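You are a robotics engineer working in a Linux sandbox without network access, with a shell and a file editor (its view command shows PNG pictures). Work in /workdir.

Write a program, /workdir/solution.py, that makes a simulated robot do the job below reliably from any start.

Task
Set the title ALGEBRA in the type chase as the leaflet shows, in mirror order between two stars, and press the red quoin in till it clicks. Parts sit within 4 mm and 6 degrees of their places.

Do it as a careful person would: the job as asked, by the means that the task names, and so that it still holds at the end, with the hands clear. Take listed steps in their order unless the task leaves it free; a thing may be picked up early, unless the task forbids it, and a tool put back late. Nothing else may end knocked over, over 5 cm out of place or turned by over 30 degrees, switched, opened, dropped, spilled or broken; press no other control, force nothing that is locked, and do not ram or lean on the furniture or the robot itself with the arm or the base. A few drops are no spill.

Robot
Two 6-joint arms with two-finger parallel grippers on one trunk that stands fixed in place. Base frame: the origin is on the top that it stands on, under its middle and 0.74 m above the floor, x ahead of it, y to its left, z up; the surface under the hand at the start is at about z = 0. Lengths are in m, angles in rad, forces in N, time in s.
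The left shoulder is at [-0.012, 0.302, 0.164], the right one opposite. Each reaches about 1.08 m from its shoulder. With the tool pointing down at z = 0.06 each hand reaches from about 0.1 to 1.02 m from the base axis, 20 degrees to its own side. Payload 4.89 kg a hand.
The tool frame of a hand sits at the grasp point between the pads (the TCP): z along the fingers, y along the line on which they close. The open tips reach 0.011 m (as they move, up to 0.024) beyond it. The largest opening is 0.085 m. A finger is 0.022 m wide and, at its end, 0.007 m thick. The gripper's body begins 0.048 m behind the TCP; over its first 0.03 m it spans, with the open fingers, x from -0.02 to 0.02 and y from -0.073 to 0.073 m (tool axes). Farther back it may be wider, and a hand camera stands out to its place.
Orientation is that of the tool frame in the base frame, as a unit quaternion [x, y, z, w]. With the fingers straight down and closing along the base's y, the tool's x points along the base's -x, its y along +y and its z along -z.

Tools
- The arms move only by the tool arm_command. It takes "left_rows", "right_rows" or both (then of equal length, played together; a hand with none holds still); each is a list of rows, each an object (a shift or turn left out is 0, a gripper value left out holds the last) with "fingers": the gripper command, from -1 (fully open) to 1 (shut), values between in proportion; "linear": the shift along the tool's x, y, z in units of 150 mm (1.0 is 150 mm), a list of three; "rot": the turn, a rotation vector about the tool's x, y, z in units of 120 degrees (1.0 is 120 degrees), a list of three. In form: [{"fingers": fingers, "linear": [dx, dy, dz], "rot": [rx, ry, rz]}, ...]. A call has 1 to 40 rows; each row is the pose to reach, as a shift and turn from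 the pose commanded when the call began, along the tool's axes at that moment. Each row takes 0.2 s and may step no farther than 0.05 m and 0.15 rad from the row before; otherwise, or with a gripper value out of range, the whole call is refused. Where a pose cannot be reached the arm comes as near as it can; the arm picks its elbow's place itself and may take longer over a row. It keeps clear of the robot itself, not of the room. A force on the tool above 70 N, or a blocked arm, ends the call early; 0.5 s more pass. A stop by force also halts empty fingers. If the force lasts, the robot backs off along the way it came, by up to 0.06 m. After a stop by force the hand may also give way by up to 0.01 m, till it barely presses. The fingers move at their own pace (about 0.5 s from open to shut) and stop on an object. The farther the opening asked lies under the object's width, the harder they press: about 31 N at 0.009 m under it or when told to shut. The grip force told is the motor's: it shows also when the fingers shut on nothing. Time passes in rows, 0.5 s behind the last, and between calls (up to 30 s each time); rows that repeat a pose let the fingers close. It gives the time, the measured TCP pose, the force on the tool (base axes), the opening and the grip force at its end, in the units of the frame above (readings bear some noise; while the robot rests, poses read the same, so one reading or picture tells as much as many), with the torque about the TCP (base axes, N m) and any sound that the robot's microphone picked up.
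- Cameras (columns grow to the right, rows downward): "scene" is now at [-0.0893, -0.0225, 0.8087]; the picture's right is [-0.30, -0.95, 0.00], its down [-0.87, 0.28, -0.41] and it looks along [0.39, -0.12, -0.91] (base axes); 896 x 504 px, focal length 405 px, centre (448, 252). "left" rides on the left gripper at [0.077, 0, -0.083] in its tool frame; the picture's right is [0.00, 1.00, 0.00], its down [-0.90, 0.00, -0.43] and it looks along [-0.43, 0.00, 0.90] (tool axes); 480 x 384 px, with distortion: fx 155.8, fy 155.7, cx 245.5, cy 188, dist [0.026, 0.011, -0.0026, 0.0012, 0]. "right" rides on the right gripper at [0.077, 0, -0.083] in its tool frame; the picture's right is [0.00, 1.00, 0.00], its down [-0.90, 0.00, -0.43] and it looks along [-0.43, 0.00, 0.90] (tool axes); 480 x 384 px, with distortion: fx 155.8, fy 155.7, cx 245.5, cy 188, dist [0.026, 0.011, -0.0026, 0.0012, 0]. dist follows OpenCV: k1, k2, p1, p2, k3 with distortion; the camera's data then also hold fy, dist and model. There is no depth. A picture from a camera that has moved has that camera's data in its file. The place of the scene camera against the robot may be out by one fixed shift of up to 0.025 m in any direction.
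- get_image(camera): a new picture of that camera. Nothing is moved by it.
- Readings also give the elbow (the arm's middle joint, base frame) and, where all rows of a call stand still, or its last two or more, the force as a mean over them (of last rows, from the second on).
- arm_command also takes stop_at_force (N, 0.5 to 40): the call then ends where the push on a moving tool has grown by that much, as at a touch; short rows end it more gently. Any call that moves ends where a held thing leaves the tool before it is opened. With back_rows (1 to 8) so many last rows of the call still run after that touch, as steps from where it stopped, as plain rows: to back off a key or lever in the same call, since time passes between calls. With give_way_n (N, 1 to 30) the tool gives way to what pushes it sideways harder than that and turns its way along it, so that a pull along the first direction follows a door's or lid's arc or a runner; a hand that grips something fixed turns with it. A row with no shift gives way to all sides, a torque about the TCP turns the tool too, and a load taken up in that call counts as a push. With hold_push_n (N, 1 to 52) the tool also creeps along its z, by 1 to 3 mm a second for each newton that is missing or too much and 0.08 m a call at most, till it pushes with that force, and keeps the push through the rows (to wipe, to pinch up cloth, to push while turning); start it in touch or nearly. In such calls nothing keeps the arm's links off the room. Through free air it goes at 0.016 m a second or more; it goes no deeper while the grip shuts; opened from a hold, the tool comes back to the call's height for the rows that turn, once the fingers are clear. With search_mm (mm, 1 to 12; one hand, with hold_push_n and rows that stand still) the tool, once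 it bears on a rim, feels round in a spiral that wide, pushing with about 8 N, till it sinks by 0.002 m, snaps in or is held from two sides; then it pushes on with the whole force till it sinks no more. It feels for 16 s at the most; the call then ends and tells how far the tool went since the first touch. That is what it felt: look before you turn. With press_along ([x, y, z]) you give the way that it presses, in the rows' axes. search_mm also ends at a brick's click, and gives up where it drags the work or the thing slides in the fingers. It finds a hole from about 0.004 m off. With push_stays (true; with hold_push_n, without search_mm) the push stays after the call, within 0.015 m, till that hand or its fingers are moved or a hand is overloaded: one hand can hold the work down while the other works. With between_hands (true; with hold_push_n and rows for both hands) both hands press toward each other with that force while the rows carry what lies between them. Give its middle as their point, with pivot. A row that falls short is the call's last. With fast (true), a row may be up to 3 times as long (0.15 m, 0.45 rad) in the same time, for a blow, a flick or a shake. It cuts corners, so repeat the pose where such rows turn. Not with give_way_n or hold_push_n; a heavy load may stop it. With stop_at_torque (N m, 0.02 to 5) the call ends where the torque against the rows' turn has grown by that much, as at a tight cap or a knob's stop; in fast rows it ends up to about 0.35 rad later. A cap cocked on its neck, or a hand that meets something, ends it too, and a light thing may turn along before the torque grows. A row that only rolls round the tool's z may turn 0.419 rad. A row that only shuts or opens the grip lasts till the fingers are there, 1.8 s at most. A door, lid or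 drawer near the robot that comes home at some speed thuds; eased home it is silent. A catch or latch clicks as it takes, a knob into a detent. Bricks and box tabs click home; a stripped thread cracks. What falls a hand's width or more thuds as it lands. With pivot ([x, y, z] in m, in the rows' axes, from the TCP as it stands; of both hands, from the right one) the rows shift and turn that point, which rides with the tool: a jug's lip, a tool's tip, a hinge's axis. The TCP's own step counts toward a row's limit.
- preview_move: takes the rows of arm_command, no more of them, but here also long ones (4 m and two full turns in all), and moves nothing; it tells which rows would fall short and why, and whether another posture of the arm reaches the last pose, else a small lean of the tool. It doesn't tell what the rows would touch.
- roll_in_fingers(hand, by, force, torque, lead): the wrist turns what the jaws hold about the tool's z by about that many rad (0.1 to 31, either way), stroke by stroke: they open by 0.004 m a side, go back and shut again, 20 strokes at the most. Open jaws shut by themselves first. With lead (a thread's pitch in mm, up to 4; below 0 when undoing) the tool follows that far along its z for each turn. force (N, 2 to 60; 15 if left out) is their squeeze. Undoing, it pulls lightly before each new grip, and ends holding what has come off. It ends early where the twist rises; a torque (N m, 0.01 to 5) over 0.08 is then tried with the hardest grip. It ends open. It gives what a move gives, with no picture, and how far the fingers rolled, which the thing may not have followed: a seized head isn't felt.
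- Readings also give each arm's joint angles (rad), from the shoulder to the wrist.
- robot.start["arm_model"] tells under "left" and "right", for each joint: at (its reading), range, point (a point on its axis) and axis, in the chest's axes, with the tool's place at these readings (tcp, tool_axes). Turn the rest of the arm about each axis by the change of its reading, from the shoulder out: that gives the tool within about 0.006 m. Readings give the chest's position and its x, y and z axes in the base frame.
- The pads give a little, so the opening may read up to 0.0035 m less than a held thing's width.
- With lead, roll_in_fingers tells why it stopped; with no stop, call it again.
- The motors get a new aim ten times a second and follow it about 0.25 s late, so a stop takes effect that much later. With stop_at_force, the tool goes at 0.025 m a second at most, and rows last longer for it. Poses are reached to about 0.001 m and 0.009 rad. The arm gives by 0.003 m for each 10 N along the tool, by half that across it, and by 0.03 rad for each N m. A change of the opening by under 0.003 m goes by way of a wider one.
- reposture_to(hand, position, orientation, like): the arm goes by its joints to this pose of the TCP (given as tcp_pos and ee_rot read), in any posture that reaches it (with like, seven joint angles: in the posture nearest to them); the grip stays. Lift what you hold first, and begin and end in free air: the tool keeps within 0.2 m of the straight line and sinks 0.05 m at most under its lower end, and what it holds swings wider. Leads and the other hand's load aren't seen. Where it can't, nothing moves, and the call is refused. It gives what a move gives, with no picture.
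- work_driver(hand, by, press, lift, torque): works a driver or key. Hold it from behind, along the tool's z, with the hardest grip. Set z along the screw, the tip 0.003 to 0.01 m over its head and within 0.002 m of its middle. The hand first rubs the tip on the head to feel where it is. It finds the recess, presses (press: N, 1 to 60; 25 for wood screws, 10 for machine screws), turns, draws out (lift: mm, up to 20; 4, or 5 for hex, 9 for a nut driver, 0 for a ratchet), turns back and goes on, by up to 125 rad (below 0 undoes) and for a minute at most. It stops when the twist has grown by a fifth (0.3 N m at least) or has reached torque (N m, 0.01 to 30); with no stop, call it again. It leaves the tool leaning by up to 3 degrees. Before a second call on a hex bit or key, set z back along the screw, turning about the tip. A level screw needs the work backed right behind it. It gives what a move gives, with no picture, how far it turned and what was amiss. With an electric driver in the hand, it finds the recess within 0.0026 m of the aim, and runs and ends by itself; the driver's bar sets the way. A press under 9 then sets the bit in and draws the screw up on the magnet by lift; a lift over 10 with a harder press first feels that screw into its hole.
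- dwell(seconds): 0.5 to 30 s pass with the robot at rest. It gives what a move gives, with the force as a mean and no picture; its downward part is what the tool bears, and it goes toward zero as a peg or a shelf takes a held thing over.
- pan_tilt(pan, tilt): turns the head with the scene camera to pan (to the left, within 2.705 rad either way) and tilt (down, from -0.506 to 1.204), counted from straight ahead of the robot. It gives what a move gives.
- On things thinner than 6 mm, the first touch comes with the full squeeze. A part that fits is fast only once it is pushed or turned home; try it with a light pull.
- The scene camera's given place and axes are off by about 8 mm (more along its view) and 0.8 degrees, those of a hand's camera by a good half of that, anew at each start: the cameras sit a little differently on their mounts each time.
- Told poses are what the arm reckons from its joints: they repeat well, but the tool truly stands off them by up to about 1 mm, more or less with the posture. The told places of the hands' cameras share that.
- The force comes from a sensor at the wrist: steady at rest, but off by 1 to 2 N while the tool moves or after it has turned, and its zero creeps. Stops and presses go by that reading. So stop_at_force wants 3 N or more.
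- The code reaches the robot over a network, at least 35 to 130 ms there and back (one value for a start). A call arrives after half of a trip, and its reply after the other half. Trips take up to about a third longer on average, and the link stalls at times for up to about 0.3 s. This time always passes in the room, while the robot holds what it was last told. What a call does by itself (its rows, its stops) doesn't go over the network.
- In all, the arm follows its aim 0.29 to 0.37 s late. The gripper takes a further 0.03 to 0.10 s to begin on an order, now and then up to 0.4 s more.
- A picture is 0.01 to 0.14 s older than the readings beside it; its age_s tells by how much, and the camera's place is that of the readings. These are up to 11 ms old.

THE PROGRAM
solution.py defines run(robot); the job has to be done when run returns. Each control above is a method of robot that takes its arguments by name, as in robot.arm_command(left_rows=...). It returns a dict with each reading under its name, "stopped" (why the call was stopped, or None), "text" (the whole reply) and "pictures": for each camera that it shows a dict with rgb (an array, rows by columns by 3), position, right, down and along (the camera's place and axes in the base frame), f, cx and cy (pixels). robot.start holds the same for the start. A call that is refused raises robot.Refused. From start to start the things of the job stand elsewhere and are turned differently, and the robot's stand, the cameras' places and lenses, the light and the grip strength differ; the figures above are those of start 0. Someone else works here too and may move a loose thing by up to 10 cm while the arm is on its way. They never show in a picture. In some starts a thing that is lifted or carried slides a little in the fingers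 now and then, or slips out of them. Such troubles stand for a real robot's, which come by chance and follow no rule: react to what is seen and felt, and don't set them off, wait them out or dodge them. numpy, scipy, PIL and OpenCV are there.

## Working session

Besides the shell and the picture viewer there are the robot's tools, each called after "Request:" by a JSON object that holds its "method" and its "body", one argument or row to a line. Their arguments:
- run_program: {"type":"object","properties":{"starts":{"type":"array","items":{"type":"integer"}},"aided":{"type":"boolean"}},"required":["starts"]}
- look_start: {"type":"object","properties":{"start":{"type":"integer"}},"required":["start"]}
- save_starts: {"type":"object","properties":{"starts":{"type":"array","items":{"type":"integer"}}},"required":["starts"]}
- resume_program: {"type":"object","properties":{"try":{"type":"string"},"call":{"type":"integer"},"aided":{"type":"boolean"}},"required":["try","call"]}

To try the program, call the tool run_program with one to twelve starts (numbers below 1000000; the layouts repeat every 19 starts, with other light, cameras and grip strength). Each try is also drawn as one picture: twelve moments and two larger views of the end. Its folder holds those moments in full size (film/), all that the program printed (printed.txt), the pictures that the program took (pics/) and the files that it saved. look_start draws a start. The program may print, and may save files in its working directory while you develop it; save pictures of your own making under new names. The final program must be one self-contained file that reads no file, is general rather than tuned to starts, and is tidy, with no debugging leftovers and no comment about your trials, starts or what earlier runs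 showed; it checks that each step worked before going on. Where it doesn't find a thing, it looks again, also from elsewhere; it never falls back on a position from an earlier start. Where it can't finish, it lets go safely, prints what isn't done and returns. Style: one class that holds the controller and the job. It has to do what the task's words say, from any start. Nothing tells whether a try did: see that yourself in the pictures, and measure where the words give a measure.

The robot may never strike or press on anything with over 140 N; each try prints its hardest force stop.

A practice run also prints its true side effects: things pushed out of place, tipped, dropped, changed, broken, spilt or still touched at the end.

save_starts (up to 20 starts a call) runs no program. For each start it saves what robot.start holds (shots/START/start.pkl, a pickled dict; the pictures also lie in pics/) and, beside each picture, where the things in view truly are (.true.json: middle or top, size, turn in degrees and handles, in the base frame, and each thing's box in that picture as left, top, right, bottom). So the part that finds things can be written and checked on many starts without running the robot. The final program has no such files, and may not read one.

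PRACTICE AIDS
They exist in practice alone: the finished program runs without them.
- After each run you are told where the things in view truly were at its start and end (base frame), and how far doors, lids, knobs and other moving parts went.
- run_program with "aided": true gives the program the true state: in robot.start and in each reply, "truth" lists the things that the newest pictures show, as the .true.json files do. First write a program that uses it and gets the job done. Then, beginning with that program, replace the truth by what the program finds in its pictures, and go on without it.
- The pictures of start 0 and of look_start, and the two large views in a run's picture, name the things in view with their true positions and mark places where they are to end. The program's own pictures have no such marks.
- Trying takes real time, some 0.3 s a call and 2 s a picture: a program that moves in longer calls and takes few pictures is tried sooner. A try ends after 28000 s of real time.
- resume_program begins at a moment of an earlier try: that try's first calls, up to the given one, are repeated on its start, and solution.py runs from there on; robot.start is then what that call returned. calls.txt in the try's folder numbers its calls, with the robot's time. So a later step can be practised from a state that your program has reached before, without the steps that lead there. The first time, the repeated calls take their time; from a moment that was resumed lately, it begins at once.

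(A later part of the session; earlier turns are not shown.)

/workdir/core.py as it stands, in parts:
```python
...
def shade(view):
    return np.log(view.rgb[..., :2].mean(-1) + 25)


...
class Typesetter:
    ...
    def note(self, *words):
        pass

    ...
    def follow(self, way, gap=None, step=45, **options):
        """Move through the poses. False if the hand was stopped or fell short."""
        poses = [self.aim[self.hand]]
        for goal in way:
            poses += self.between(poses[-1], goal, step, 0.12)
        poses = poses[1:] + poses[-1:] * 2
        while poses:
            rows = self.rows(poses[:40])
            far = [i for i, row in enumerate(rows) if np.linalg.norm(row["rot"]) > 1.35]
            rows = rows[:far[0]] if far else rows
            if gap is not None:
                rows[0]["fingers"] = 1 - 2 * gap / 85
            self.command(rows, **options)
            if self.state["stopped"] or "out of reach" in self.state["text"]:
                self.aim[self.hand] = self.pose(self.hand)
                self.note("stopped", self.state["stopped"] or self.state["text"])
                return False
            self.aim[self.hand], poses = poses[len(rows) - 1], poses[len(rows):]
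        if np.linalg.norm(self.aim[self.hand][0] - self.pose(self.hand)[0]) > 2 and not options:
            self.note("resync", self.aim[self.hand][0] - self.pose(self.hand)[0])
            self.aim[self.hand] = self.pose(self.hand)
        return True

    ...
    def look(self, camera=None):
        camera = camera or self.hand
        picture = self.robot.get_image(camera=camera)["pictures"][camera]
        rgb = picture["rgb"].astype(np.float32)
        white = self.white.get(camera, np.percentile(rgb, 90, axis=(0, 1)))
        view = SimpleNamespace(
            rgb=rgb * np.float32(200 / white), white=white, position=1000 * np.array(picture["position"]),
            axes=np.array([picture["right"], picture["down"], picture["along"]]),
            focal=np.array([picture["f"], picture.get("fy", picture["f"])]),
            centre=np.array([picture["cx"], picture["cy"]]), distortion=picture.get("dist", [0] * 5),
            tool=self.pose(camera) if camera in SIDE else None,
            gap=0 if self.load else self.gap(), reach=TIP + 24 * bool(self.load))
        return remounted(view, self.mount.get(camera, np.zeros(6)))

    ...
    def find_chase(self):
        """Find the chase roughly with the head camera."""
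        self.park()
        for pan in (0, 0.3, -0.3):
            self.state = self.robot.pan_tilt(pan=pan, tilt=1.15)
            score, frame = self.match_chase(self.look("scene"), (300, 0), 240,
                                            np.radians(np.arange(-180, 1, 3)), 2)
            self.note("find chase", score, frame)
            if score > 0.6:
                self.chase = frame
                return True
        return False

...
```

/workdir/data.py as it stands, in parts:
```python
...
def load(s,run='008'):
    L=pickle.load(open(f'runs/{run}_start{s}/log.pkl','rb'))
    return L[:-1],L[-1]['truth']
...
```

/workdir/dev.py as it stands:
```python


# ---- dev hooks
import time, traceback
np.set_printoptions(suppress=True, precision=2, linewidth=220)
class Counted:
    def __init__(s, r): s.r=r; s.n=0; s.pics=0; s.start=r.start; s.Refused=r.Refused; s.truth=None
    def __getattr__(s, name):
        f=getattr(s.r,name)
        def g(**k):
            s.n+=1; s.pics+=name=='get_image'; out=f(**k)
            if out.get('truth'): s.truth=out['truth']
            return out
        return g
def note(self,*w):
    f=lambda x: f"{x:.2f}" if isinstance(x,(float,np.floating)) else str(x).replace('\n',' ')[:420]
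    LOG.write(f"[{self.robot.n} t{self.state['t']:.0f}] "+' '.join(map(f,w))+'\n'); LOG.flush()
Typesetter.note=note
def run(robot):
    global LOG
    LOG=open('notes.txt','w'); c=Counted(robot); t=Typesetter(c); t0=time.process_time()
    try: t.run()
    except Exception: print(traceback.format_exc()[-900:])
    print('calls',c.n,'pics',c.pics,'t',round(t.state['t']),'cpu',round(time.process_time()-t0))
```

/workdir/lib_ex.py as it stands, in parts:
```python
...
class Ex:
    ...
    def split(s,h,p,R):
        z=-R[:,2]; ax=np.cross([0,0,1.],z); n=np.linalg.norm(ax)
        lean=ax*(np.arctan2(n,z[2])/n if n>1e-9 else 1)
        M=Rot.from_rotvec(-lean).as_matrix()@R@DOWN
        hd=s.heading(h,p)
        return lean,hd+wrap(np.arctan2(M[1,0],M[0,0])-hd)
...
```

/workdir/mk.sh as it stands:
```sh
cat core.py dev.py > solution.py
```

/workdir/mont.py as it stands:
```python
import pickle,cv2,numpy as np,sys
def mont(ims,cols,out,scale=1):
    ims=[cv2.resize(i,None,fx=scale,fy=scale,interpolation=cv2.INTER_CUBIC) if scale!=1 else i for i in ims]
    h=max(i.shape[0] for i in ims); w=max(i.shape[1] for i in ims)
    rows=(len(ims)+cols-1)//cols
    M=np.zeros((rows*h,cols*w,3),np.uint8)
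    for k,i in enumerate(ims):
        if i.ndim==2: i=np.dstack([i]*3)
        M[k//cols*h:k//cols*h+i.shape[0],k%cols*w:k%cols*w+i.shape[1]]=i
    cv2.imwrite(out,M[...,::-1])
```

```bash
cd /workdir; python - <<'E'
s=open('core.py').read()
s=s.replace("return np.log(view.rgb[..., :2].mean(-1) + 25)","return np.log(view.rgb[..., :2].mean(-1, dtype=float) + 25)")
s=s.replace("            if score > 0.6:\n                self.chase = frame","            if score > 0.5:\n                self.chase = frame")
s=s.replace("""self.note("stopped", self.state["stopped"] or self.state["text"])""","""self.note("stopped", (self.state["stopped"] or self.state["text"])[:90]) if not options else None""")
open('core.py','w').write(s)
E
sh mk.sh
```

```text
(no output)
```

Request:
{"method": "run_program", "body": {
  "starts": [3,4,2]
}}

```text
start 3: the program ran to its end; ended at 547 s after 426 calls; force stops 0; side effects: none; picture: runs/012_start3/film.png
truly, at the start (base frame, m): star ornament middle [0.339, -0.282, 0.024], turned 95.0 degrees; brass a letter middle [0.172, -0.034, 0.024], turned 18.0 degrees; brass r letter middle [0.34, -0.097, 0.024], turned -88.0 degrees; brass b letter middle [0.324, 0.003, 0.024], turned -108.0 degrees; brass e letter middle [0.13, -0.069, 0.024], turned -40.0 degrees; brass g letter middle [0.26, 0.351, 0.012], turned -14.0 degrees; brass l letter middle [0.312, 0.33, 0.007], turned 75.0 degrees; brass a letter middle [0.116, 0.2, 0.024], turned -29.0 degrees; star ornament middle [0.157, 0.069, 0.024], turned -30.0 degrees; quoin middle [0.242, -0.245, 0.033], turned -17.0 degrees; leaflet middle [0.527, -0.084, 0.133], turned -90.0 degrees; brass p letter middle [0.281, -0.197, 0.028], turned -92.0 degrees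; brass f letter middle [0.213, 0.143, 0.028], turned -90.0 degrees; cream work board middle [0.257, -0.027, 0.011], turned -90.0 degrees; type chase middle [0.237, -0.027, 0.021], turned -90.0 degrees
truly, at the end (base frame, m): star ornament middle [0.276, 0.133, 0.022], turned -134.0 degrees; brass a letter middle [0.172, -0.034, 0.024], turned 18.0 degrees; brass r letter middle [0.34, -0.097, 0.024], turned -88.0 degrees; brass b letter middle [0.324, 0.003, 0.024], turned -108.0 degrees; brass e letter middle [0.13, -0.069, 0.024], turned -40.0 degrees; brass l letter middle [0.334, 0.34, 0.007], turned 56.0 degrees; brass a letter middle [0.146, 0.202, 0.024], turned -29.0 degrees; star ornament middle [0.156, 0.054, 0.024], turned -44.0 degrees; quoin middle [0.242, -0.245, 0.033], turned -17.0 degrees; yellow duster middle [0.413, -0.693, 0.024], its own corners [[0.32, -0.665, 0.007], [0.354, -0.715, 0.006], [0.465, -0.772, 0.006], [0.42, -0.592, 0.016]], 25% lying open; brass p letter middle [0.281, -0.197, 0.028], turned -92.0 degrees; rag tray middle [0.287, -0.682, 0.007], turned -90.0 degrees
Not done: still to be set: * A R B E G L A * Q
calls 426 pics 118 t 548 cpu 50

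start 4: the program ran to its end; ended at 809 s after 544 calls; force stops 0; side effects: none; picture: runs/012_start4/film.png
truly, at the start (base frame, m): star ornament middle [0.351, -0.006, 0.024], turned 108.0 degrees; brass a letter middle [0.336, -0.311, 0.024], turned 0.0 degrees; brass r letter middle [0.196, -0.111, 0.024], turned 126.0 degrees; brass b letter middle [0.185, 0.39, 0.008], turned 166.0 degrees; brass e letter middle [0.182, -0.17, 0.024], turned 89.0 degrees; brass g letter middle [0.195, 0.307, 0.024], turned -16.0 degrees; brass l letter middle [0.351, -0.085, 0.024], turned 42.0 degrees; brass a letter middle [0.43, 0.139, 0.024], turned 31.0 degrees; star ornament middle [0.19, 0.082, 0.024], turned 142.0 degrees; quoin middle [0.263, -0.202, 0.033], turned -90.0 degrees; leaflet middle [0.586, -0.001, 0.133], turned -93.0 degrees; brass f letter middle [0.263, 0.193, 0.028], turned -90.0 degrees; cream work board middle [0.307, 0.023, 0.011], turned -90.0 degrees; type chase middle [0.287, 0.023, 0.021], turned -90.0 degrees; brass p letter middle [0.331, -0.147, 0.028], turned -92.0 degrees
truly, at the end (base frame, m): star ornament middle [0.365, 0.003, 0.024], turned 135.0 degrees; brass a letter middle [0.336, -0.311, 0.024], turned 0.0 degrees; brass r letter middle [0.287, 0.064, 0.032], turned -90.0 degrees; brass b letter middle [0.343, 0.293, 0.027], turned -113.0 degrees; brass e letter middle [0.182, -0.17, 0.024], turned 88.0 degrees; brass g letter middle [0.195, 0.307, 0.024], turned -16.0 degrees; brass l letter middle [0.351, -0.085, 0.024], turned 42.0 degrees; brass a letter middle [0.287, 0.081, 0.032], turned -90.0 degrees; star ornament middle [0.287, 0.097, 0.032], turned -90.0 degrees; quoin middle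 [0.263, -0.202, 0.033], turned -90.0 degrees; yellow duster middle [0.464, -0.643, 0.024], its own corners [[0.371, -0.615, 0.007], [0.405, -0.665, 0.006], [0.515, -0.721, 0.006], [0.47, -0.542, 0.016]], 25% lying open; rag tray middle [0.337, -0.632, 0.007], turned -90.0 degrees; blue paste cloth middle [0.232, -0.62, 0.027], its own corners [[0.294, -0.62, 0.015], [0.252, -0.696, 0.006], [0.301, -0.654, 0.006], [0.192, -0.529, 0.001]], 20% lying open
Not done: still to be set: B E G L A * Q
calls 544 pics 140 t 809 cpu 47

start 2: the program ran to its end; ended at 518 s after 732 calls; force stops 0; side effects: none; picture: runs/012_start2/film.png
truly, at the start (base frame, m): star ornament middle [0.346, -0.067, 0.024], turned 127.0 degrees; brass a letter middle [0.321, -0.11, 0.024], turned 124.0 degrees; brass b letter middle [0.242, 0.268, 0.028], turned -170.0 degrees; brass e letter middle [0.339, -0.198, 0.024], turned 144.0 degrees; brass g letter middle [0.116, 0.065, 0.024], turned 126.0 degrees; brass l letter middle [0.376, 0.006, 0.024], turned 169.0 degrees; brass a letter middle [0.316, -0.003, 0.024], turned -33.0 degrees; star ornament middle [0.152, 0.312, 0.024], turned -55.0 degrees; quoin middle [0.227, -0.265, 0.033], turned 50.0 degrees; leaflet middle [0.551, 0.02, 0.133], turned -90.0 degrees
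truly, at the end (base frame, m): star ornament middle [0.383, -0.026, 0.024], turned 128.0 degrees; brass a letter middle [0.321, -0.11, 0.024], turned 124.0 degrees; brass r letter middle [0.17, -0.396, 0.011], turned -10.0 degrees; brass b letter middle [0.242, 0.268, 0.028], turned -170.0 degrees; brass e letter middle [0.339, -0.198, 0.024], turned 144.0 degrees; brass g letter middle [0.116, 0.065, 0.024], turned 126.0 degrees; brass l letter middle [0.376, 0.006, 0.024], turned 169.0 degrees; brass a letter middle [0.237, 0.031, 0.032], turned -90.0 degrees; star ornament middle [0.237, 0.047, 0.032], turned -90.0 degrees; quoin middle [0.227, -0.265, 0.033], turned 50.0 degrees; yellow duster middle [0.413, -0.693, 0.024], its own corners [[0.32, -0.665, 0.007], [0.354, -0.715, 0.006], [0.465, -0.772, 0.006], [0.42, -0.592, 0.016]], 25% lying open; brass p letter middle [0.281, -0.197, 0.028], turned -92.0 degrees; rag tray middle [0.287, -0.682, 0.007], turned -90.0 degrees
Not done: still to be set: R B E G L A * Q
calls 732 pics 80 t 518 cpu 35
```

```bash
cd /workdir; cat > nt.sh <<'E'
# usage: nt.sh run_dir [from-call] [to-call] [width]
awk -v a=${2:-0} -v b=${3:-99999} '{n=substr($1,2)+0} n>=a && n<=b' runs/$1/notes.txt | sed 's/np.float64//g; s/  */ /g; s/hand would fall short: //; s/(1 is at the shoulder)//' | cut -c1-${4:-150}
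E
sh nt.sh 012_start3 0 260
```

```text
[4 t6] find chase 0.72 [238. -24. -1.57]
[21 t32] calibrate left [236.53 -26.25 -1.57 0.01 0.07 -0.1 1.68 -1.47 2.66 -0. 0. 0. ] 933 1043 [[ 0. -9.5 0. ] [ 0. -8.5 0. ] [ -2.1 -11.43 -0.02] [
[38 t64] calibrate right [235.71 -27.12 -1.57 0.05 -0.03 0.17 -0.64 1.12 3.14 -0. -0.01 0.01] 896 1040 [[ -1.13 1.04 0.02] [ -1.09 -0.96 0.02] [ -2.14
[55 t89] board 0.74 [255.21 -25.69 -1.57]
[55 t89] sightings [[323, 6, 127], [341, -98, 115], [133, -65, 115], [338, -282, 106], [171, -33, 95], [212, 142, 92], [160, 75, 90], [281, -196, 75],
[61 t97] face [323.32 6.08] B 0.93 [323.84 3.8 35. ] 251.77
[68 t107] face [340.97 -97.98] R 0.94 [338.82 -96.79 35. ] 272.56
[74 t113] face [133.08 -65.27] E 0.95 [128.61 -69.17 35. ] 320.25
[80 t119] face [ 338.34 -281.97] * 0.87 [ 337.78 -281.92 35. ] 94.18
[86 t126] face [171.19 -33.4 ] A 0.94 [170.73 -34.16 35. ] 18.71
[93 t136] face [211.79 142.46] F 0.89 [212.66 144.06 39. ] 269.09
[99 t141] face [159.56 74.64] * 0.87 [156.67 69.64 35. ] 329.77
[106 t150] face [ 280.63 -195.77] P 0.92 [ 279.78 -196.85 39. ] 268.26
[111 t157] preview left [ 86.61 163.26 105.54] left row 10, 11 (row 10: joint 6 at its end ; short by 0.004 m and 1.728 rad; another posture of the ar
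[115 t165] face [121.99 202.77] L 0.37 [115.54 213.05 35. ] 138.33
[115 t165] boxes 0.12 [109.69 194.95 -0.04 13.9 21.1 16. 30. ] 0.21 [118.42 200.5 1. 23. 21.1 16. 12. ]
[122 t180] face [ 244.44 -251.65] L 0.39 [ 237.86 -242.52 39. ] 166.88
[122 t180] boxes 0.99 [ 240.67 -245.04 2.83 13.9 21.1 16. 34. ] 0.28 [ 254.9 -253.61 1.3 21.1 13. 23. 16. ]
[129 t192] face [314.41 324.11] P 0.28 [318.06 328.84 23. ] 77.79
[129 t192] boxes 0.14 [304.03 320.14 1.58 13.9 21.1 16. 18. ] 0.54 [311.79 330.69 1.29 23. 21.1 16. 0. ]
[133 t196] preview left [209.55 349.37 93.54] left row 10 (row 10: the arm would meet the robot's body; short by 0.008 m and 5.271 rad; another postur
[134 t196] preview left [231.93 382.87 93.54] left row 10 (row 10: the arm would meet the robot's body; short by 0.009 m and 5.341 rad; another postur
[137 t198] face [262.51 352.29] G 0.92 [259.37 351.79 23. ] -13.44
[141 t204] preview left [112.36 26.07 93.54] left row 1, 2 (row 1: the arm would meet the robot's body; short by 0.004 m and 0.035 rad; no clear postu
[144 t207] face [59.4 28.98] L 0.32 [63.46 33.39 23. ] 84.73
[144 t207] boxes 0.13 [52.89 21.27 0.47 13.9 21.1 16. 18. ] 0.14 [59.09 19.93 0.09 21.1 13. 23. 0. ]
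[150 t217] face [412.34 303.78] L 0.42 [405.47 310.83 40.05] 314.58
[150 t217] boxes 0.12 [410.19 311.02 -0.06 13.9 21.1 16. 30. ] 0.22 [402.61 306.14 1.57 23. 21.1 13. 17.05]
[151 t217] preview left [317.97 131.06 123.54] left row 10, 11, 12 (row 10: joint 6 at its end ; short by 0.002 m and 1.972 rad; another posture of th
[157 t226] face [275.54 70.24] L 0.40 [265.74 83.04 35. ] 85.61
[157 t226] boxes 0.09 [282.83 59.9 -0.04 13.9 21.1 16. 30. ] 0.12 [281.38 70.69 1.63 23. 13. 21.1 30. ]
[163 t234] face [411.32 5.78] * 0.37 [405.49 -6.78 23. ] 286.23
[163 t234] boxes 0.13 [419.82 11.1 0. 13.9 21.1 16. 18. ] 0.28 [417.98 15.99 0.02 23. 21.1 13. 0. ]
[164 t234] preview left [282.18 -24.53 123.54] left row 10, 11, 12 (row 10: joint 6 at its end ; short by 0.002 m and 2.286 rad; another posture of th
[170 t243] face [209.17 -37.53] * 0.59 [205.73 -29.11 53. ] 96.81
[170 t243] boxes 0.19 [213.66 -43.14 1.47 13.9 21.1 16. 48. ] 0.41 [208.92 -48.56 1.47 21.1 13. 23. 30. ]
[176 t247] face [211.26 -11.54] L 0.57 [217.39 -3.25 53. ] 179.04
[176 t247] boxes 0.19 [214.4 -25.1 1.66 13.9 21.1 16. 48. ] 0.47 [209.91 -10.98 1.65 21.1 13. 23. 30. ]
[180 t258] nick -1 0.90 0.54
[181 t258] pick right * [ 337.78 -281.92 1.64] (2, 0, (5.8), 7)
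[183 t261] refit * 0.85 [0.25 0.35 2.2 ]
[186 t266] gripped 21.10 21.10 [ 0.11 -0.09 -0.1 ]
[190 t275] refit * 0.69 [ 6.38 5.01 -5.38]
[191 t275] put down [265.69 114.28 22. ] False
[193 t281] put at [0.23 0.35 2.9 ]
[196 t288] resync [2.6 0.7 0.1]
[202 t294] face [265.69 114.28] L 0.35 [274.02 110.9 35. ] 269.19
[202 t294] boxes 0.12 [252.33 112.05 1.59 13.9 21.1 16. 30. ] 0.32 [271.36 126.43 1.43 21.1 13. 23. 16. ]
[205 t297] nick -1 0.87 0.34
[206 t297] preview left [161.68 66.72 90.5 ] left row 10, 11, 12, 13 (row 10: joint 6 at its end ; short by 0.002 m and 1.292 rad; another posture of 
[207 t297] pick left * [156.67 69.64 5.76] (0, 0, (5.8), 7)
[209 t300] refit * 0.87 [-0.15 -0.1 1.19]
[210 t302] resync [ 0.7 -2.07 0.3 ]
[212 t305] gripped 21.10 21.10 [-0.4 -0.63 -0.2 ]
[215 t311] refit * 0.80 [-0.42 2.26 4.6 ]
[216 t311] put down [265.69 114.28 22. ] False
[218 t317] put at [-0.16 -0.41 9.37]
[219 t317] put down [155.49 54.65 12. ] False
[221 t321] lost * [159.6 50.1 73.6] 0.00
[224 t325] side 73.72 L 0.73 [-0.28 -2.37 1.58]
[224 t325] refit L 0.60 [-0.1 -0.76 0.24]
[225 t325] pick left L [311.69 329.92 1.29] (2, -0.6, 2.5, 7)
[227 t327] refit L 0.71 [1.79 2.26 5.19]
[227 t327] refit L 0.70 [ -2.17 -2.5 -10.41]
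[230 t332] gripped 21.10 21.10 [ 0.17 -0.14 0.38]
[231 t334] lost L [317.3 344.7 70.5] 0.00
[231 t334] stopped stopped in row 5 (left hand): the held thing left the tool; the commanded pose is now the 
[234 t338] side 94.62 L 0.49 [-6.49 5.3 -0.14]
[237 t342] side 274.62 L 0.62 [ 6.73 -3.83 3.1 ]
[240 t345] side 184.62 L 0.66 [-5.19 -6.19 1.39]
[244 t353] side 364.62 B 0.51 [-4.38 2.95 3.08]
[247 t361] pick right None [209.91 -10.98 1.65] (2, -0.6, 2.5, 7)
[249 t365] refit None 0.56 [-2.92 4.98 -3.83]
[249 t365] refit None 0.31 [ 0.16 -8.01 -0.6 ]
[255 t370] face [206.99 -6. ] L 0.47 [214.22 -17.02 53. ] 178.01
[255 t370] boxes 0.26 [207.81 -16.68 -0.06 13.9 21.1 16. 48. ] 0.54 [208.07 7.1 1.49 21.1 13. 23. 30. ]
[258 t373] side 85.20 L 0.75 [ 7.19 -1.39 3.21]
[258 t373] refit L 0.51 [ 0.95 -0.46 5.07]
[259 t373] pick right L [209.01 6.64 1.58] (2, -0.6, 2.5, 7)
```

```bash
cd /workdir; ls runs/012_start3/pics | head -5; ls runs/012_start3/pics | wc -l; cat > pv.py <<'E'
# usage: pv.py run cols scale call[:x0,y0,x1,y1] ...   (call = number of the get_image call)
import sys,glob,cv2,numpy as np
from mont import mont
run,cols,scale=sys.argv[1],int(sys.argv[2]),float(sys.argv[3])
calls=[int(l.split()[0]) for l in open(f'runs/{run}/calls.txt') if 'get_image' in l]
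fs=sorted(f for f in glob.glob(f'runs/{run}/pics/*.png') if not f.split('/')[-1].startswith('000'))
ims=[]
for a in sys.argv[4:]:
    c,*box=a.split(':'); c=int(c); k=max(i for i,x in enumerate(calls) if x<=c)
    im=cv2.imread(fs[k])[...,::-1].copy()
    if box: x0,y0,x1,y1=map(int,box[0].split(',')); im=im[y0:y1,x0:x1].copy()
    cv2.putText(im,str(calls[k]),(2,12),0,0.4,(0,255,255),1); ims.append(im)
print(len(calls),len(fs))
mont(ims,cols,'v/a.png',scale)
E
B=140,60,350,290; python pv.py 012_start3 4 1.6 183:$B 190:$B 209:$B 215:$B; sed -n 183,232p runs/012_start3/calls.txt | tr '\n' ';'
```

```text
000_left.json
000_left.png
000_right.json
000_right.png
000_scene.json
242
118 118
183 261.1 s get_image;184 262.5 s arm_command;185 264.6 s arm_command;186 265.6 s arm_command;187 267.3 s arm_command;188 273.4 s arm_command;189 275.3 s arm_command;190 275.3 s get_image;191 275.5 s preview_move;192 278.8 s arm_command;193 281.4 s arm_command;194 282.5 s arm_command;195 284.2 s arm_command;196 288.5 s arm_command;197 288.5 s preview_move;198 291.6 s arm_command;199 291.7 s get_image;200 291.8 s preview_move;201 293.7 s arm_command;202 293.8 s get_image;203 295.2 s preview_move;204 297.0 s arm_command;205 297.1 s get_image;206 297.2 s preview_move;207 297.3 s preview_move;208 300.2 s arm_command;209 300.2 s get_image;210 301.6 s arm_command;211 303.7 s arm_command;212 304.8 s arm_command;213 306.4 s arm_command;214 310.7 s arm_command;215 310.8 s get_image;216 310.9 s preview_move;217 314.2 s arm_command;218 316.6 s arm_command;219 316.7 s preview_move;220 319.0 s arm_command;221 321.1 s arm_command;222 321.1 s preview_move;223 324.6 s arm_command;224 324.7 s get_image;225 324.9 s preview_move;226 327.2 s arm_command;227 327.3 s get_image;228 328.7 s arm_command;229 330.7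 s arm_command;230 331.8 s arm_command;231 334.0 s arm_command;232 334.0 s preview_move;
```

View /workdir/v/a.png

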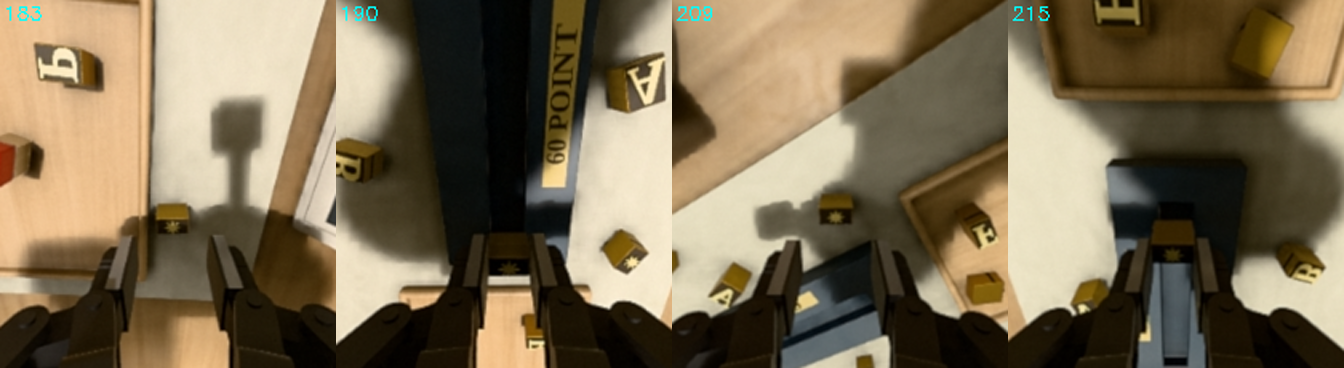

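```bash
cd /workdir; sh nt.sh 012_start4 55 420 130 | grep -v -E "track|slid|enter|boxes|face \[" | head -90
```

```text
[55 t90] board 0.69 [305.27 23.25 -1.57]
[55 t90] sightings [[349, -5, 133], [198, -115, 126], [193, 87, 124], [186, -171, 113], [187, 381, 105], [348, -85, 104], [330, -1
[137 t206] nick -1 0.88 -0.00
[140 t210] nick 1 0.84 0.64
[141 t210] preview right [349.77 -6.4 90.5 ] right row 10, 11, 12, 13, 14, 15, 16, 17 (row 10: joint 6 at its end ; short by 0.003
[142 t210] pick right * [349.77 -6.4 8.16] (3, 0, 0, 7)
[144 t216] refit * 0.87 [1.81 0.42 0.28]
[147 t220] gripped 12.40 12.40 [ 0.33 -0.42 0. ]
[149 t222] put down [365.38 3.58 12. ] False
[151 t228] put at [0.47 0.47 0. ]
[163 t245] nick -1 0.88 0.77
[164 t245] pick left * [188.92 81.76 2.48] (2, 0, (5.8), 7)
[166 t247] refit * 0.88 [-0.02 -0.23 -0.38]
[169 t252] gripped 21.20 21.10 [ 0.34 0.06 -0.3 ]
[172 t260] refit * 0.86 [-0.65 0.64 1.68]
[178 t268] refit * 0.92 [-0.25 0.56 0.2 ]
[178 t268] seated * [-0.56 -0.25]
[179 t268] pick left A [428.83 138.15 0.54] (0, 0, (3.0), 7)
[181 t272] refit A 0.95 [0.43 0.23 1.16]
[184 t277] gripped 21.20 21.10 [-0.1 0.32 0.2 ]
[187 t285] refit A 0.77 [-0.39 -1.01 2.28]
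[193 t293] refit A 0.95 [-0.24 -1.13 0.04]
[193 t293] seated A [ 1.13 -0.23]
[195 t298] pick right R [ 196.57 -110.94 2.2 ] (2, 0, (3.5), 7)
[197 t302] refit R 0.95 [ 0.05 -0.18 -0.04]
[200 t306] gripped 21.20 21.10 [0.25 0.9 0.5 ]
[203 t315] refit R 0.77 [ 0.09 -1.34 0.03]
[209 t323] refit R 0.95 [0.27 0.08 0.27]
[209 t323] seated R [-0.08 0.27]
[210 t323] preview right [266.96 286.8 116.79] right row 4 (row 4: the arm would meet the other arm; short by 0.023 m and 0.122 ra
[211 t323] preview right [244.58 320.3 116.79] right row 3, 4 (row 3: the arm would meet the other arm; short by 0.022 m and 0.07 
[212 t323] preview right [132.07 342.68 116.79] right row 3, 4 (row 3: the arm would meet the other arm; short by 0.062 m and 0.10
[213 t323] preview right [ 98.58 320.3 116.79] right row 3, 4 (row 3: the arm would meet the other arm; short by 0.07 m and 0.192 
[214 t323] preview right [ 76.2 286.8 116.79] right row 3, 4 (row 3: the arm would meet the other arm; short by 0.061 m and 0.244 
[215 t323] preview right [115.82 327.93 116.79] right row 3, 4, 5, 6, 7 (row 3: the arm would meet the other arm; short by 0.006 m
[216 t323] preview right [ 82.33 305.55 116.79] right row 4, 5, 6, 7, 8 (row 4: the arm would meet the other arm; short by 0.029 m
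[217 t323] preview right [138.2 361.43 116.79] right row 3, 4, 5, 6 (row 3: the arm would meet the other arm; short by 0.033 m and
[218 t323] preview right [146.06 400.94 116.79] right row 2, 3, 4, 5 (row 2: the arm would meet the other arm; short by 0.008 m an
[219 t323] preview right [138.2 440.44 116.79] right row 2, 3, 4, 5 (row 2: the arm would meet the other arm; short by 0.017 m and
[220 t323] preview right [115.82 473.94 116.79] right row 3, 4, 5, 6 (row 3: the arm would meet the other arm; short by 0.07 m and
[224 t334] side 354.97 L 0.54 [-7.17 -5.59 4.69]
[225 t334] pick left None [184.02 388.5 1.48] (3, 0.6, 0, 4)
[227 t340] refit None 0.87 [ 0.59 -0.21 0.02]
[227 t340] refit None 0.81 [-0.56 0.26 3.7 ]
[239 t356] preview right [263.67 287.08 116.79] right row 10 (row 10: the arm would meet the other arm; short by 0.039 m and 0.035
[240 t356] preview right [241.29 320.57 116.79] right row 10 (row 10: the arm would meet the other arm; short by 0.078 m and 0.087
[241 t356] preview right [ 72.9 287.08 116.79] right row 10, 11 (row 10: the arm would meet the other arm; short by 0.053 m and 0.
[242 t356] preview right [128.77 342.96 116.79] right row 10, 11 (row 10: the arm would meet the other arm; short by 0.069 m and 0
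[243 t356] preview right [ 95.28 320.57 116.79] right row 10, 11 (row 10: the arm would meet the other arm; short by 0.06 m and 0.
[244 t356] preview right [116.27 331.28 116.79] right row 9, 10, 11 (row 9: the arm would meet the other arm; short by 0.07 m and 
[245 t356] preview right [138.65 364.77 116.79] right row 9, 10, 11 (row 9: the arm would meet the other arm; short by 0.065 m and
[246 t356] preview right [ 82.78 308.9 116.79] right row 9, 10, 11 (row 9: the arm would meet the other arm; short by 0.075 m and 
[247 t356] preview right [146.51 404.28 116.79] right row 10, 11, 12 (row 10: the arm would meet the other arm; short by 0.078 m a
[248 t356] preview right [138.65 443.79 116.79] right row 9, 10, 11, 12 (row 9: the arm would meet the other arm; short by 0.018 m
[249 t356] preview right [116.27 477.28 116.79] right row 9, 10, 11, 12 (row 9: the arm would meet the other arm; short by 0.05 m 
[253 t364] side 353.58 F 0.51 [ 1.71 -5.34 4.89]
[254 t364] pick left None [184.13 388.43 1.46] (3, 0.6, 5, 4)
[256 t370] refit None 0.90 [ 0.44 -0.03 2.83]
[256 t370] refit None 0.82 [-0.46 0.34 1.06]
[268 t386] preview right [265.71 286.89 116.79] right row 10 (row 10: the arm would meet the other arm; short by 0.037 m and 0.035
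[269 t386] preview right [243.32 320.38 116.79] right row 10 (row 10: the arm would meet the other arm; short by 0.074 m and 0.087
[270 t386] preview right [ 74.94 286.89 116.79] right row 10, 11 (row 10: the arm would meet the other arm; short by 0.051 m and 0
[271 t386] preview right [130.81 342.76 116.79] right row 10, 11 (row 10: the arm would meet the other arm; short by 0.068 m and 0
[272 t386] preview right [ 97.32 320.38 116.79] right row 10, 11 (row 10: the arm would meet the other arm; short by 0.06 m and 0.
[273 t386] preview right [115.86 329.1 116.79] right row 9, 10, 11 (row 9: the arm would meet the other arm; short by 0.069 m and 
[274 t386] preview right [138.25 362.59 116.79] right row 9, 10, 11 (row 9: the arm would meet the other arm; short by 0.064 m and
[275 t386] preview right [ 82.37 306.72 116.79] right row 9, 10, 11 (row 9: the arm would meet the other arm; short by 0.073 m and
[276 t386] preview right [146.1 402.1 116.79] right row 9, 10, 11 (row 9: the arm would meet the other arm; short by 0.062 m and 0
[277 t386] preview right [138.25 441.61 116.79] right row 9, 10, 11, 12 (row 9: the arm would meet the other arm; short by 0.018 m
[278 t386] preview right [115.86 475.11 116.79] right row 9, 10, 11, 12 (row 9: the arm would meet the other arm; short by 0.049 m
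[282 t393] side 354.48 L 0.49 [-7.12 -6.51 4.56]
[283 t393] pick left None [183.95 388.47 1.47] (3, 0.6, 5, 4)
[285 t400] refit None 0.88 [ 0.56 -0.04 0.42]
[285 t400] refit None 0.80 [-0.57 0.3 3.64]
[288 t404] gripped 23.10 23.00 [ 0.61 -0.42 1.28]
[290 t406] put down [333.96 263.41 16. ] False
[292 t412] put at [ 0.38 -0.41 -0.05]
[317 t444] sightings [[363, 2, 130], [188, -171, 116], [352, -86, 106], [196, 307, 102], [262, 191, 101], [287, 77, 99], [336, 265
[327 t459] side 89.53 B 0.92 [0.52 0.2 4.72]
[327 t459] refit B 0.55 [-0.31 0.07 0.52]
[328 t459] pick left B [334.63 261.94 1.57] (2, -0.6, 2.5, 4)
[330 t463] refit B 0.79 [ 0.93 1.45 -3.1 ]
[330 t463] refit B 0.60 [-0.55 -0.62 -1.95]
[333 t468] gripped 21.20 21.10 [-0.11 -0.56 0.08]
[335 t470] put down [363.85 283.57 22. ] True
[338 t480] put at [-0.26 0.27 0.13]
[363 t515] sightings [[363, 2, 120], [348, -87, 111], [287, 69, 104], [344, 293, 102], [184, -173, 101], [330, -149, 101], [265, -
[374 t534] side 157.69 B 0.91 [-1.95 -1.34 -0.01]
[374 t534] refit B 0.49 [0.47 0.31 5.36]
[375 t534] preview right [327.91 296.91 88.41] right row 2, 3, 4, 5 (row 2: the arm would meet the other arm; short by 0.011 m and
```

```bash
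cd /workdir; sh nt.sh 012_start2 55 330 170 | grep -v -E "track|slid|enter|boxes" | head -70
```

```text
[55 t89] board 0.73 [256.73 -27.76 -1.57]
[55 t89] sightings [[313, -6, 116], [319, -112, 103], [121, 65, 102], [345, -68, 100], [213, 142, 93], [375, 6, 92], [174, -392, 85], [153, 308, 79], [336, -202, 77], [28
[61 t97] face [312.77 -5.88] A 0.93 [317.17 -3.21 35. ] 327.21
[68 t107] face [ 318.56 -111.89] A 0.91 [ 321.15 -109.15 35. ] 124.53
[75 t116] face [120.91 64.51] G 0.95 [116.91 64.78 35. ] 126.19
[82 t126] face [344.64 -67.94] * 0.88 [346.08 -66.3 35. ] 127.74
[89 t136] face [213.07 142.33] F 0.92 [214.24 142.95 39. ] 269.41
[95 t140] face [374.8 6. ] L 0.93 [377.13 6.04 35. ] 168.72
[101 t150] preview left [ 234.8 -349.17 93.54] left row 10, 11 (row 10: the arm would meet the other arm; short by 0.08 m and 0.035 rad; no clear posture reaches the last
[102 t150] preview left [ 186.99 -318.59 93.54] left row 9, 10, 11 (row 9: the arm would meet the other arm; short by 0.046 m and 0.035 rad; no clear posture reaches the 
[103 t150] preview left [ 209.37 -352.09 93.54] left row 9, 10, 11 (row 9: the arm would meet the other arm; short by 0.044 m and 0.017 rad; no clear posture reaches the 
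[104 t150] preview left [ 217.23 -391.59 93.54] left row 9, 10, 11 (row 9: the arm would meet the other arm; short by 0.041 m and 0.017 rad; no clear posture reaches the 
[105 t150] preview left [ 204.56 -361.02 93.54] left row 9, 10, 11 (row 9: the arm would meet the other arm; short by 0.058 m and 0.052 rad; no clear posture reaches the 
[106 t150] preview left [ 216.41 -330.78 93.54] left row 10, 11 (row 10: the arm would meet the other arm; short by 0.038 m and 0.07 rad; no clear posture reaches the las
[107 t150] preview left [ 226.94 -388.68 93.54] left row 10, 11 (row 10: the arm would meet the other arm; short by 0.077 m and 0.035 rad; no clear posture reaches the la
[108 t150] preview left [ 171.07 -338.64 93.54] left row 9, 10, 11 (row 9: the arm would meet the other arm; short by 0.065 m and 0.087 rad; no clear posture reaches the 
[108 t150] face [ 173.98 -391.59] L 0.60 [ 185.63 -396.77 23. ] 340.31
[114 t158] face [153.41 308.45] * 0.88 [152.93 311.46 35. ] 125.94
[121 t168] face [ 336.37 -201.93] E 0.90 [ 339.18 -197.38 35. ] 144.36
[127 t172] face [ 280.38 -195.81] P 0.91 [ 281.34 -196.28 39. ] 267.74
[134 t184] face [247.34 274.26] B 0.92 [243.35 267.69 39. ] 190.44
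[141 t196] face [ 232.23 -271.71] L 0.19 [ 228.41 -276.66 39. ] 280.29
[144 t200] nick -1 0.84 0.35
[145 t200] pick right * [346.08 -66.3 2.23] (2, 0, (5.8), 7)
[147 t204] refit * 0.15 [ -6.82 -6.2 -15.37]
[153 t209] face [346.08 -66.3 ] F 0.17 [338.81 -80.92 35. ] 19.58
[157 t217] nick -1 0.82 0.00
[159 t220] stopped stopped in row 9 (left hand): the arm was blocked (forearm on something outside); the comm
[161 t224] preview right [179.5 222.06 103.54] right row 9, 10 (row 9: the arm would meet the other arm; short by 0.011 m and 0.0 rad; no clear posture reaches the last p
[162 t224] preview right [187.36 261.57 103.54] right row 9, 10 (row 9: the arm would meet the other arm; short by 0.01 m and 0.0 rad; no clear posture reaches the last p
[163 t224] preview right [179.5 301.08 103.54] right row 9, 10 (row 9: the arm would meet the other arm; short by 0.048 m and 0.035 rad; no clear posture reaches the last
[164 t224] preview right [157.12 334.57 103.54] right row 9, 10, 11 (row 9: the arm would meet the other arm; short by 0.009 m and 0.017 rad; no clear posture reaches the
[165 t224] preview right [131.17 214.64 107.25] right row 10 (row 10: the arm would meet the other arm; short by 0.064 m and 0.035 rad; no clear posture reaches the last 
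[166 t224] preview right [114.48 189.66 107.25] right row 9 (row 9: the arm would meet the other arm; short by 0.069 m and 0.07 rad; no clear posture reaches the last pos
[167 t224] preview right [ 89.49 172.97 107.25] right row 9 (row 9: the arm would meet the other arm; short by 0.074 m and 0.122 rad; no clear posture reaches the last po
[168 t224] preview right [155.41 204.6 143.79] right row 9 (row 9: the arm would meet the other arm; short by 0.062 m and 0.052 rad; no clear posture reaches the last pos
[172 t229] nick -1 0.81 0.00
[174 t232] stopped stopped in row 9 (left hand): the arm was blocked (forearm on something outside); the comm
[176 t236] preview right [179.33 222.74 103.54] right row 9, 10 (row 9: the arm would meet the other arm; short by 0.011 m and 0.0 rad; no clear posture reaches the last 
[177 t236] preview right [187.19 262.25 103.54] right row 9, 10 (row 9: the arm would meet the other arm; short by 0.01 m and 0.0 rad; no clear posture reaches the last p
[178 t236] preview right [179.33 301.76 103.54] right row 9, 10 (row 9: the arm would meet the other arm; short by 0.048 m and 0.035 rad; no clear posture reaches the las
[179 t236] preview right [156.95 335.26 103.54] right row 9, 10, 11 (row 9: the arm would meet the other arm; short by 0.009 m and 0.017 rad; no clear posture reaches the
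[180 t236] preview right [130.86 215.53 107.25] right row 10 (row 10: the arm would meet the other arm; short by 0.066 m and 0.035 rad; no clear posture reaches the last 
[181 t236] preview right [114.17 190.54 107.25] right row 9 (row 9: the arm would meet the other arm; short by 0.069 m and 0.07 rad; no clear posture reaches the last pos
[182 t236] preview right [ 89.19 173.85 107.25] right row 9 (row 9: the arm would meet the other arm; short by 0.074 m and 0.122 rad; no clear posture reaches the last po
[183 t236] preview right [155.1 205.48 143.79] right row 9 (row 9: the arm would meet the other arm; short by 0.064 m and 0.052 rad; no clear posture reaches the last pos
[185 t238] pick left * [153.28 311.63 2.19] (2, 0.6, 0, 7)
[187 t242] refit * 0.90 [-0.58 0.28 -2.75]
[190 t246] gripped 21.20 21.10 [ 0.14 0.36 -0.51]
[192 t248] put down [277.18 192.2 16. ] False
[194 t254] put at [0.23 0.2 0.09]
[202 t263] face [277.18 192.2 ] * 0.90 [278.39 192.59 39. ] 337.46
[205 t265] nick -1 0.89 0.29
[206 t265] pick left * [278.39 192.59 5.89] (0, 0, (5.8), 7)
[208 t268] refit * 0.88 [-0.07 -0.3 -1.24]
[211 t273] gripped 21.20 21.10 [-0.23 0.35 0.5 ]
[214 t279] refit * 0.74 [0.7 0.98 1.31]
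[220 t287] refit * 0.89 [ 0.25 -0.97 0.74]
[220 t287] seated * [0.97 0.25]
[221 t287] pick left A [317.17 -3.21 5.71] (0, 0, (3.0), 7)
[223 t290] refit A 0.90 [-0.09 -0.35 0.44]
[226 t295] gripped 21.20 21.10 [-0.01 0.17 0.5 ]
[229 t300] refit A 0.77 [0.85 1.11 2.04]
[235 t308] refit A 0.91 [ 0.34 0.14 -0.03]
[235 t308] seated A [-0.14 0.34]
[236 t308] preview left [ 274.15 -329.87 120.29] left row 4, 5 (row 4: the arm would meet the other arm; short by 0.015 m and 0.035 rad; no clear posture reaches the last
[237 t308] preview left [ 105.76 -296.38 120.29] left row 4, 5 (row 4: the arm would meet the other arm; short by 0.061 m and 0.209 rad; no clear posture reaches the last
[238 t308] preview left [ 161.63 -352.25 120.29] left row 4, 5 (row 4: the arm would meet the other arm; short by 0.07 m and 0.105 rad; no clear posture reaches the last 
[239 t308] preview left [ 128.14 -329.87 120.29] left row 4, 5 (row 4: the arm would meet the other arm; short by 0.073 m and 0.175 rad; no clear posture reaches the last
[240 t308] preview left [ 105.44 -292.15 120.29] left row 4, 5, 6, 7 (row 4: the arm would meet the other arm; short by 0.015 m and 0.105 rad; no clear posture reaches th
```

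```bash
cd /workdir; ls runs/012_start2/film; cat runs/012_start2/printed.txt; python - <<'E'
import pickle,numpy as np
s=pickle.load(open('shots/2/start.pkl','rb'))
for h in ('left','right'):
    m=s['arm_model'][h]
    for k in m: print(h,k,np.round(np.array(m[k]),4).tolist())
print(s['left_joint angles'])
E
sed -n 155,162p runs/012_start2/calls.txt;  sed -n 172,176p runs/012_start2/calls.txt
```

```text
00_0s.png
01_21s.png
02_44s.png
03_71s.png
04_95s.png
05_131s.png
06_178s.png
07_226s.png
08_283s.png
09_356s.png
10_439s.png
11_518s.png
Not done: still to be set: R B E G L A * Q
calls 732 pics 80 t 518 cpu 35
left at [0.4103, 0.2592, 0.0, 1.3006, 1.5614, 1.5698, 0.4094]
left range [[-2.9671, 2.9671], [-1.6581, 1.9548], [0.0, 0.0], [0.0349, 2.8623], [-1.1519, 4.7648], [-2.9671, 2.9671], [-3.0543, 3.0543]]
left point [[0.06, 0.42, 0.0], [0.005, 0.2935, 0.0], [0.005, 0.2935, 0.0], [0.1571, 0.3701, 0.4108], [0.5166, 0.2138, 0.4151], [0.4659, 0.0973, 0.4151], [0.5577, 0.0573, 0.3153]]
left axis [[0.0, 0.0, -1.0], [0.3988, 0.917, 0.0], [0.0, 0.0, 0.0], [0.3988, 0.917, 0.0], [-0.3988, -0.917, 0.0], [0.917, -0.3988, 0.0015], [-0.001, 0.0015, 1.0]]
155 214.4 s preview_move
156 217.1 s arm_command
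157 217.2 s get_image
158 217.4 s preview_move
159 220.5 s arm_command
160 224.2 s arm_command
161 224.3 s preview_move
162 224.3 s preview_move
172 229.0 s get_image
173 229.2 s preview_move
174 232.3 s arm_command
175 236.0 s arm_command
176 236.0 s preview_moveTraceback (most recent call last):
    return bound(*args, **kwds)
numpy._core._exceptions._UFuncOutputCastingError: Cannot cast ufunc 'multiply' output from dtype('float64') to dtype('bool') with casting rule 'same_kind'

During handling of the above exception, another exception occurred:

Traceback (most recent call last):
  File "<stdin>", line 5, in <module>
numpy._core._exceptions._UFuncOutputCastingError: Cannot cast ufunc 'multiply' output from dtype('float64') to dtype('bool') with casting rule 'same_kind'
```

View /workdir/runs/012_start2/film.png

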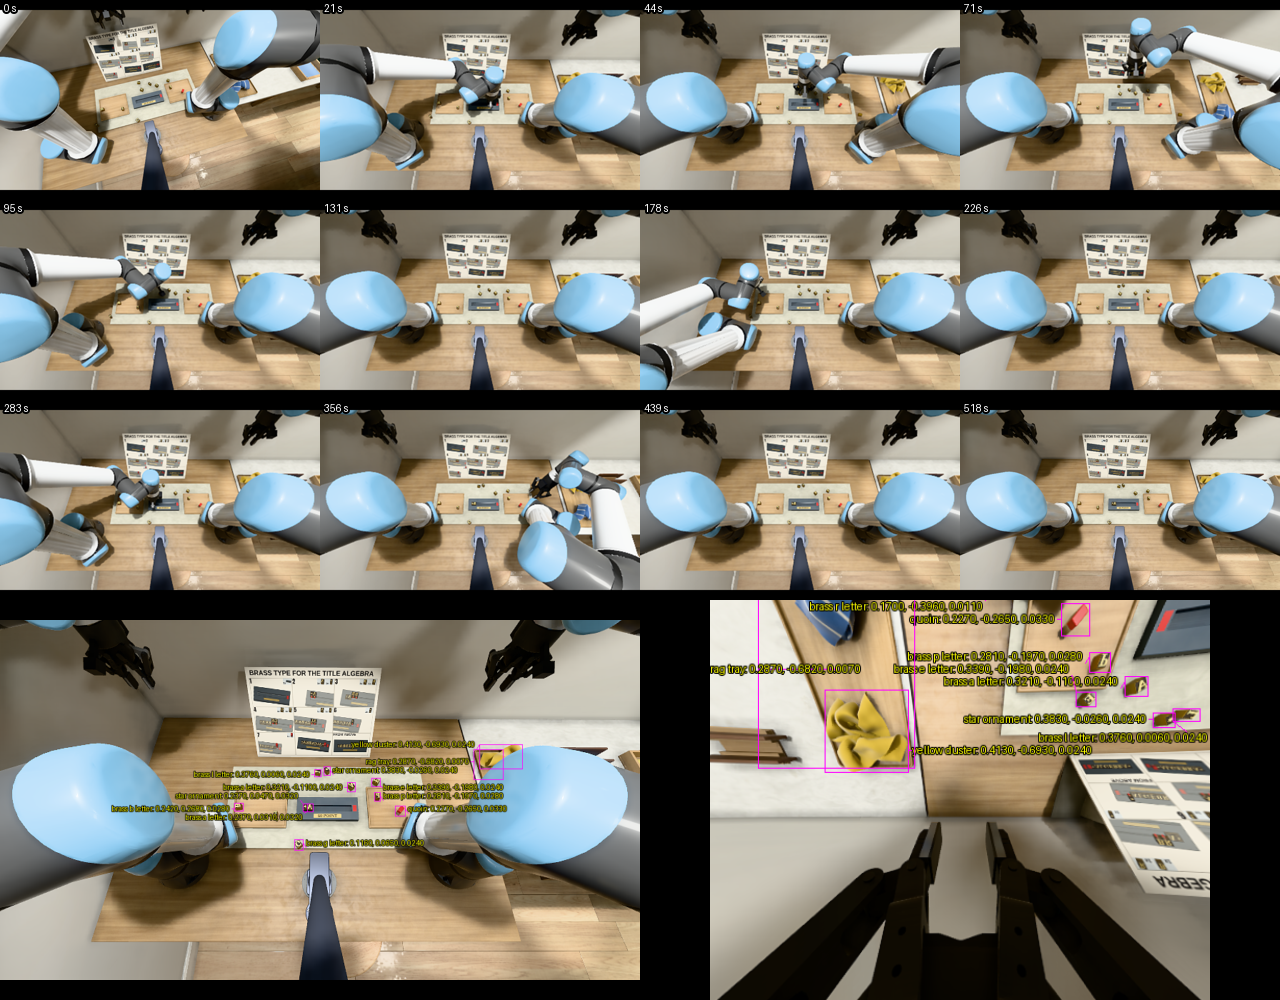

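```bash
cd /workdir; python - <<'E'
import pickle,numpy as np,json,glob
s=pickle.load(open('shots/2/start.pkl','rb'))
m=s['arm_model']['right']
for k in m: print(k,m[k])
print({k:v for k,v in s['arm_model']['left'].items() if k not in('at','range','point','axis')})
print(s['arm_model'].keys())
for i in range(19):
    try:
        T={}
        for f in glob.glob(f'shots/{i}/**/*.true.json',recursive=True):
            j=json.load(open(f)); j=j if isinstance(j,list) else j.get('things',j)
            for t in j: T[(t['name'],tuple(t.get('middle',[0])))]=t
        b=[t for t in T.values() if 'board' in t['name']]
        o=[]
        for t in T.values():
            if t['name'].startswith(('brass','star','quoin')):
                p=np.array(t['middle'])*1000; r=np.hypot(p[0]-60,abs(p[1])-420)
                if r<255: o.append(f"{t['name'].split()[1][0] if ' ' in t['name'] else 'Q'}({p[0]:.0f},{p[1]:.0f},{p[2]:.0f}) r{r:.0f}")
        print(i,b[0]['middle'][:2] if b else None,o)
    except Exception as e: print(i,e)
E
```

```text
at [-0.23353, -0.04451, 0.0, 1.63258, 1.5893, 1.57289, -0.2337]
range [[-2.96706, 2.96706], [-1.65806, 1.95477], [0.0, 0.0], [0.03491, 2.86234], [-1.15192, 4.76475], [-2.96706, 2.96706], [-3.05433, 3.05433]]
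point [[0.06, -0.42, 0.0], [0.0919, -0.2857, 0.0], [0.0919, -0.2857, 0.0], [0.0432, -0.4088, 0.4246], [0.4245, -0.4995, 0.4179], [0.4539, -0.376, 0.4179], [0.5513, -0.3994, 0.318]]
axis [[0.0, 0.0, 1.0], [0.2314, 0.9728, 0.0], [0.0, 0.0, 0.0], [0.2314, 0.9728, 0.0], [-0.2314, -0.9728, 0.0], [-0.9728, 0.2314, -0.0013], [0.0008, -0.0024, -1.0]]
slides [False, False, False, False, False, False, False]
tcp [0.5514, -0.3997, 0.176]
tool_axes [[-1.0, -0.0002, -0.0008], [-0.0002, 1.0, -0.0024], [0.0008, -0.0024, -1.0]]
{'slides': [False, False, False, False, False, False, False], 'tcp': [0.5579, 0.0571, 0.1732], 'tool_axes': [[-1.0, 0.0008, -0.001], [0.0008, 1.0, -0.0015], [0.001, -0.0015, -1.0]]}
dict_keys(['left', 'right'])
0 'middle'
1 'middle'
2 'middle'
3 'middle'
4 'middle'
5 'middle'
6 'middle'
7 'middle'
8 'middle'
9 'middle'
10 'middle'
11 'middle'
12 'middle'
13 'middle'
14 'middle'
15 'middle'
16 'middle'
17 'middle'
18 'middle'
```

```bash
cd /workdir; python - <<'E'
import cv2,numpy as np,glob,json
from mont import mont
ims=[]
for r in ('012_start2','012_start4'):
    f=sorted(glob.glob(f'runs/{r}/pics/*scene.png'))[1]; j=json.load(open(f[:-4]+'.json')); im=cv2.imread(f)
    P=np.array(j['position']);A=np.array([j['right'],j['down'],j['along']])
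    def px(p): q=A@(np.array(p)-P); return (int(q[0]/q[2]*j['f']+j['cx']),int(q[1]/q[2]*j['f']+j['cy']))
    for y in (0.6,0.7,0.8,0.9):
        cv2.line(im,px((-0.1,y,0)),px((0.8,y,0)),(0,255,0),1); cv2.putText(im,str(y),px((-0.1,y,0)),0,.4,(0,0,255))
    for x in (0.6,0.7,0.8): cv2.line(im,px((x,-0.6,0)),px((x,0.7,0)),(0,255,255),1)
    ims.append(im[:,:600,::-1])
mont(ims,2,'v/a.png')
E
```

```text
(no output)
```

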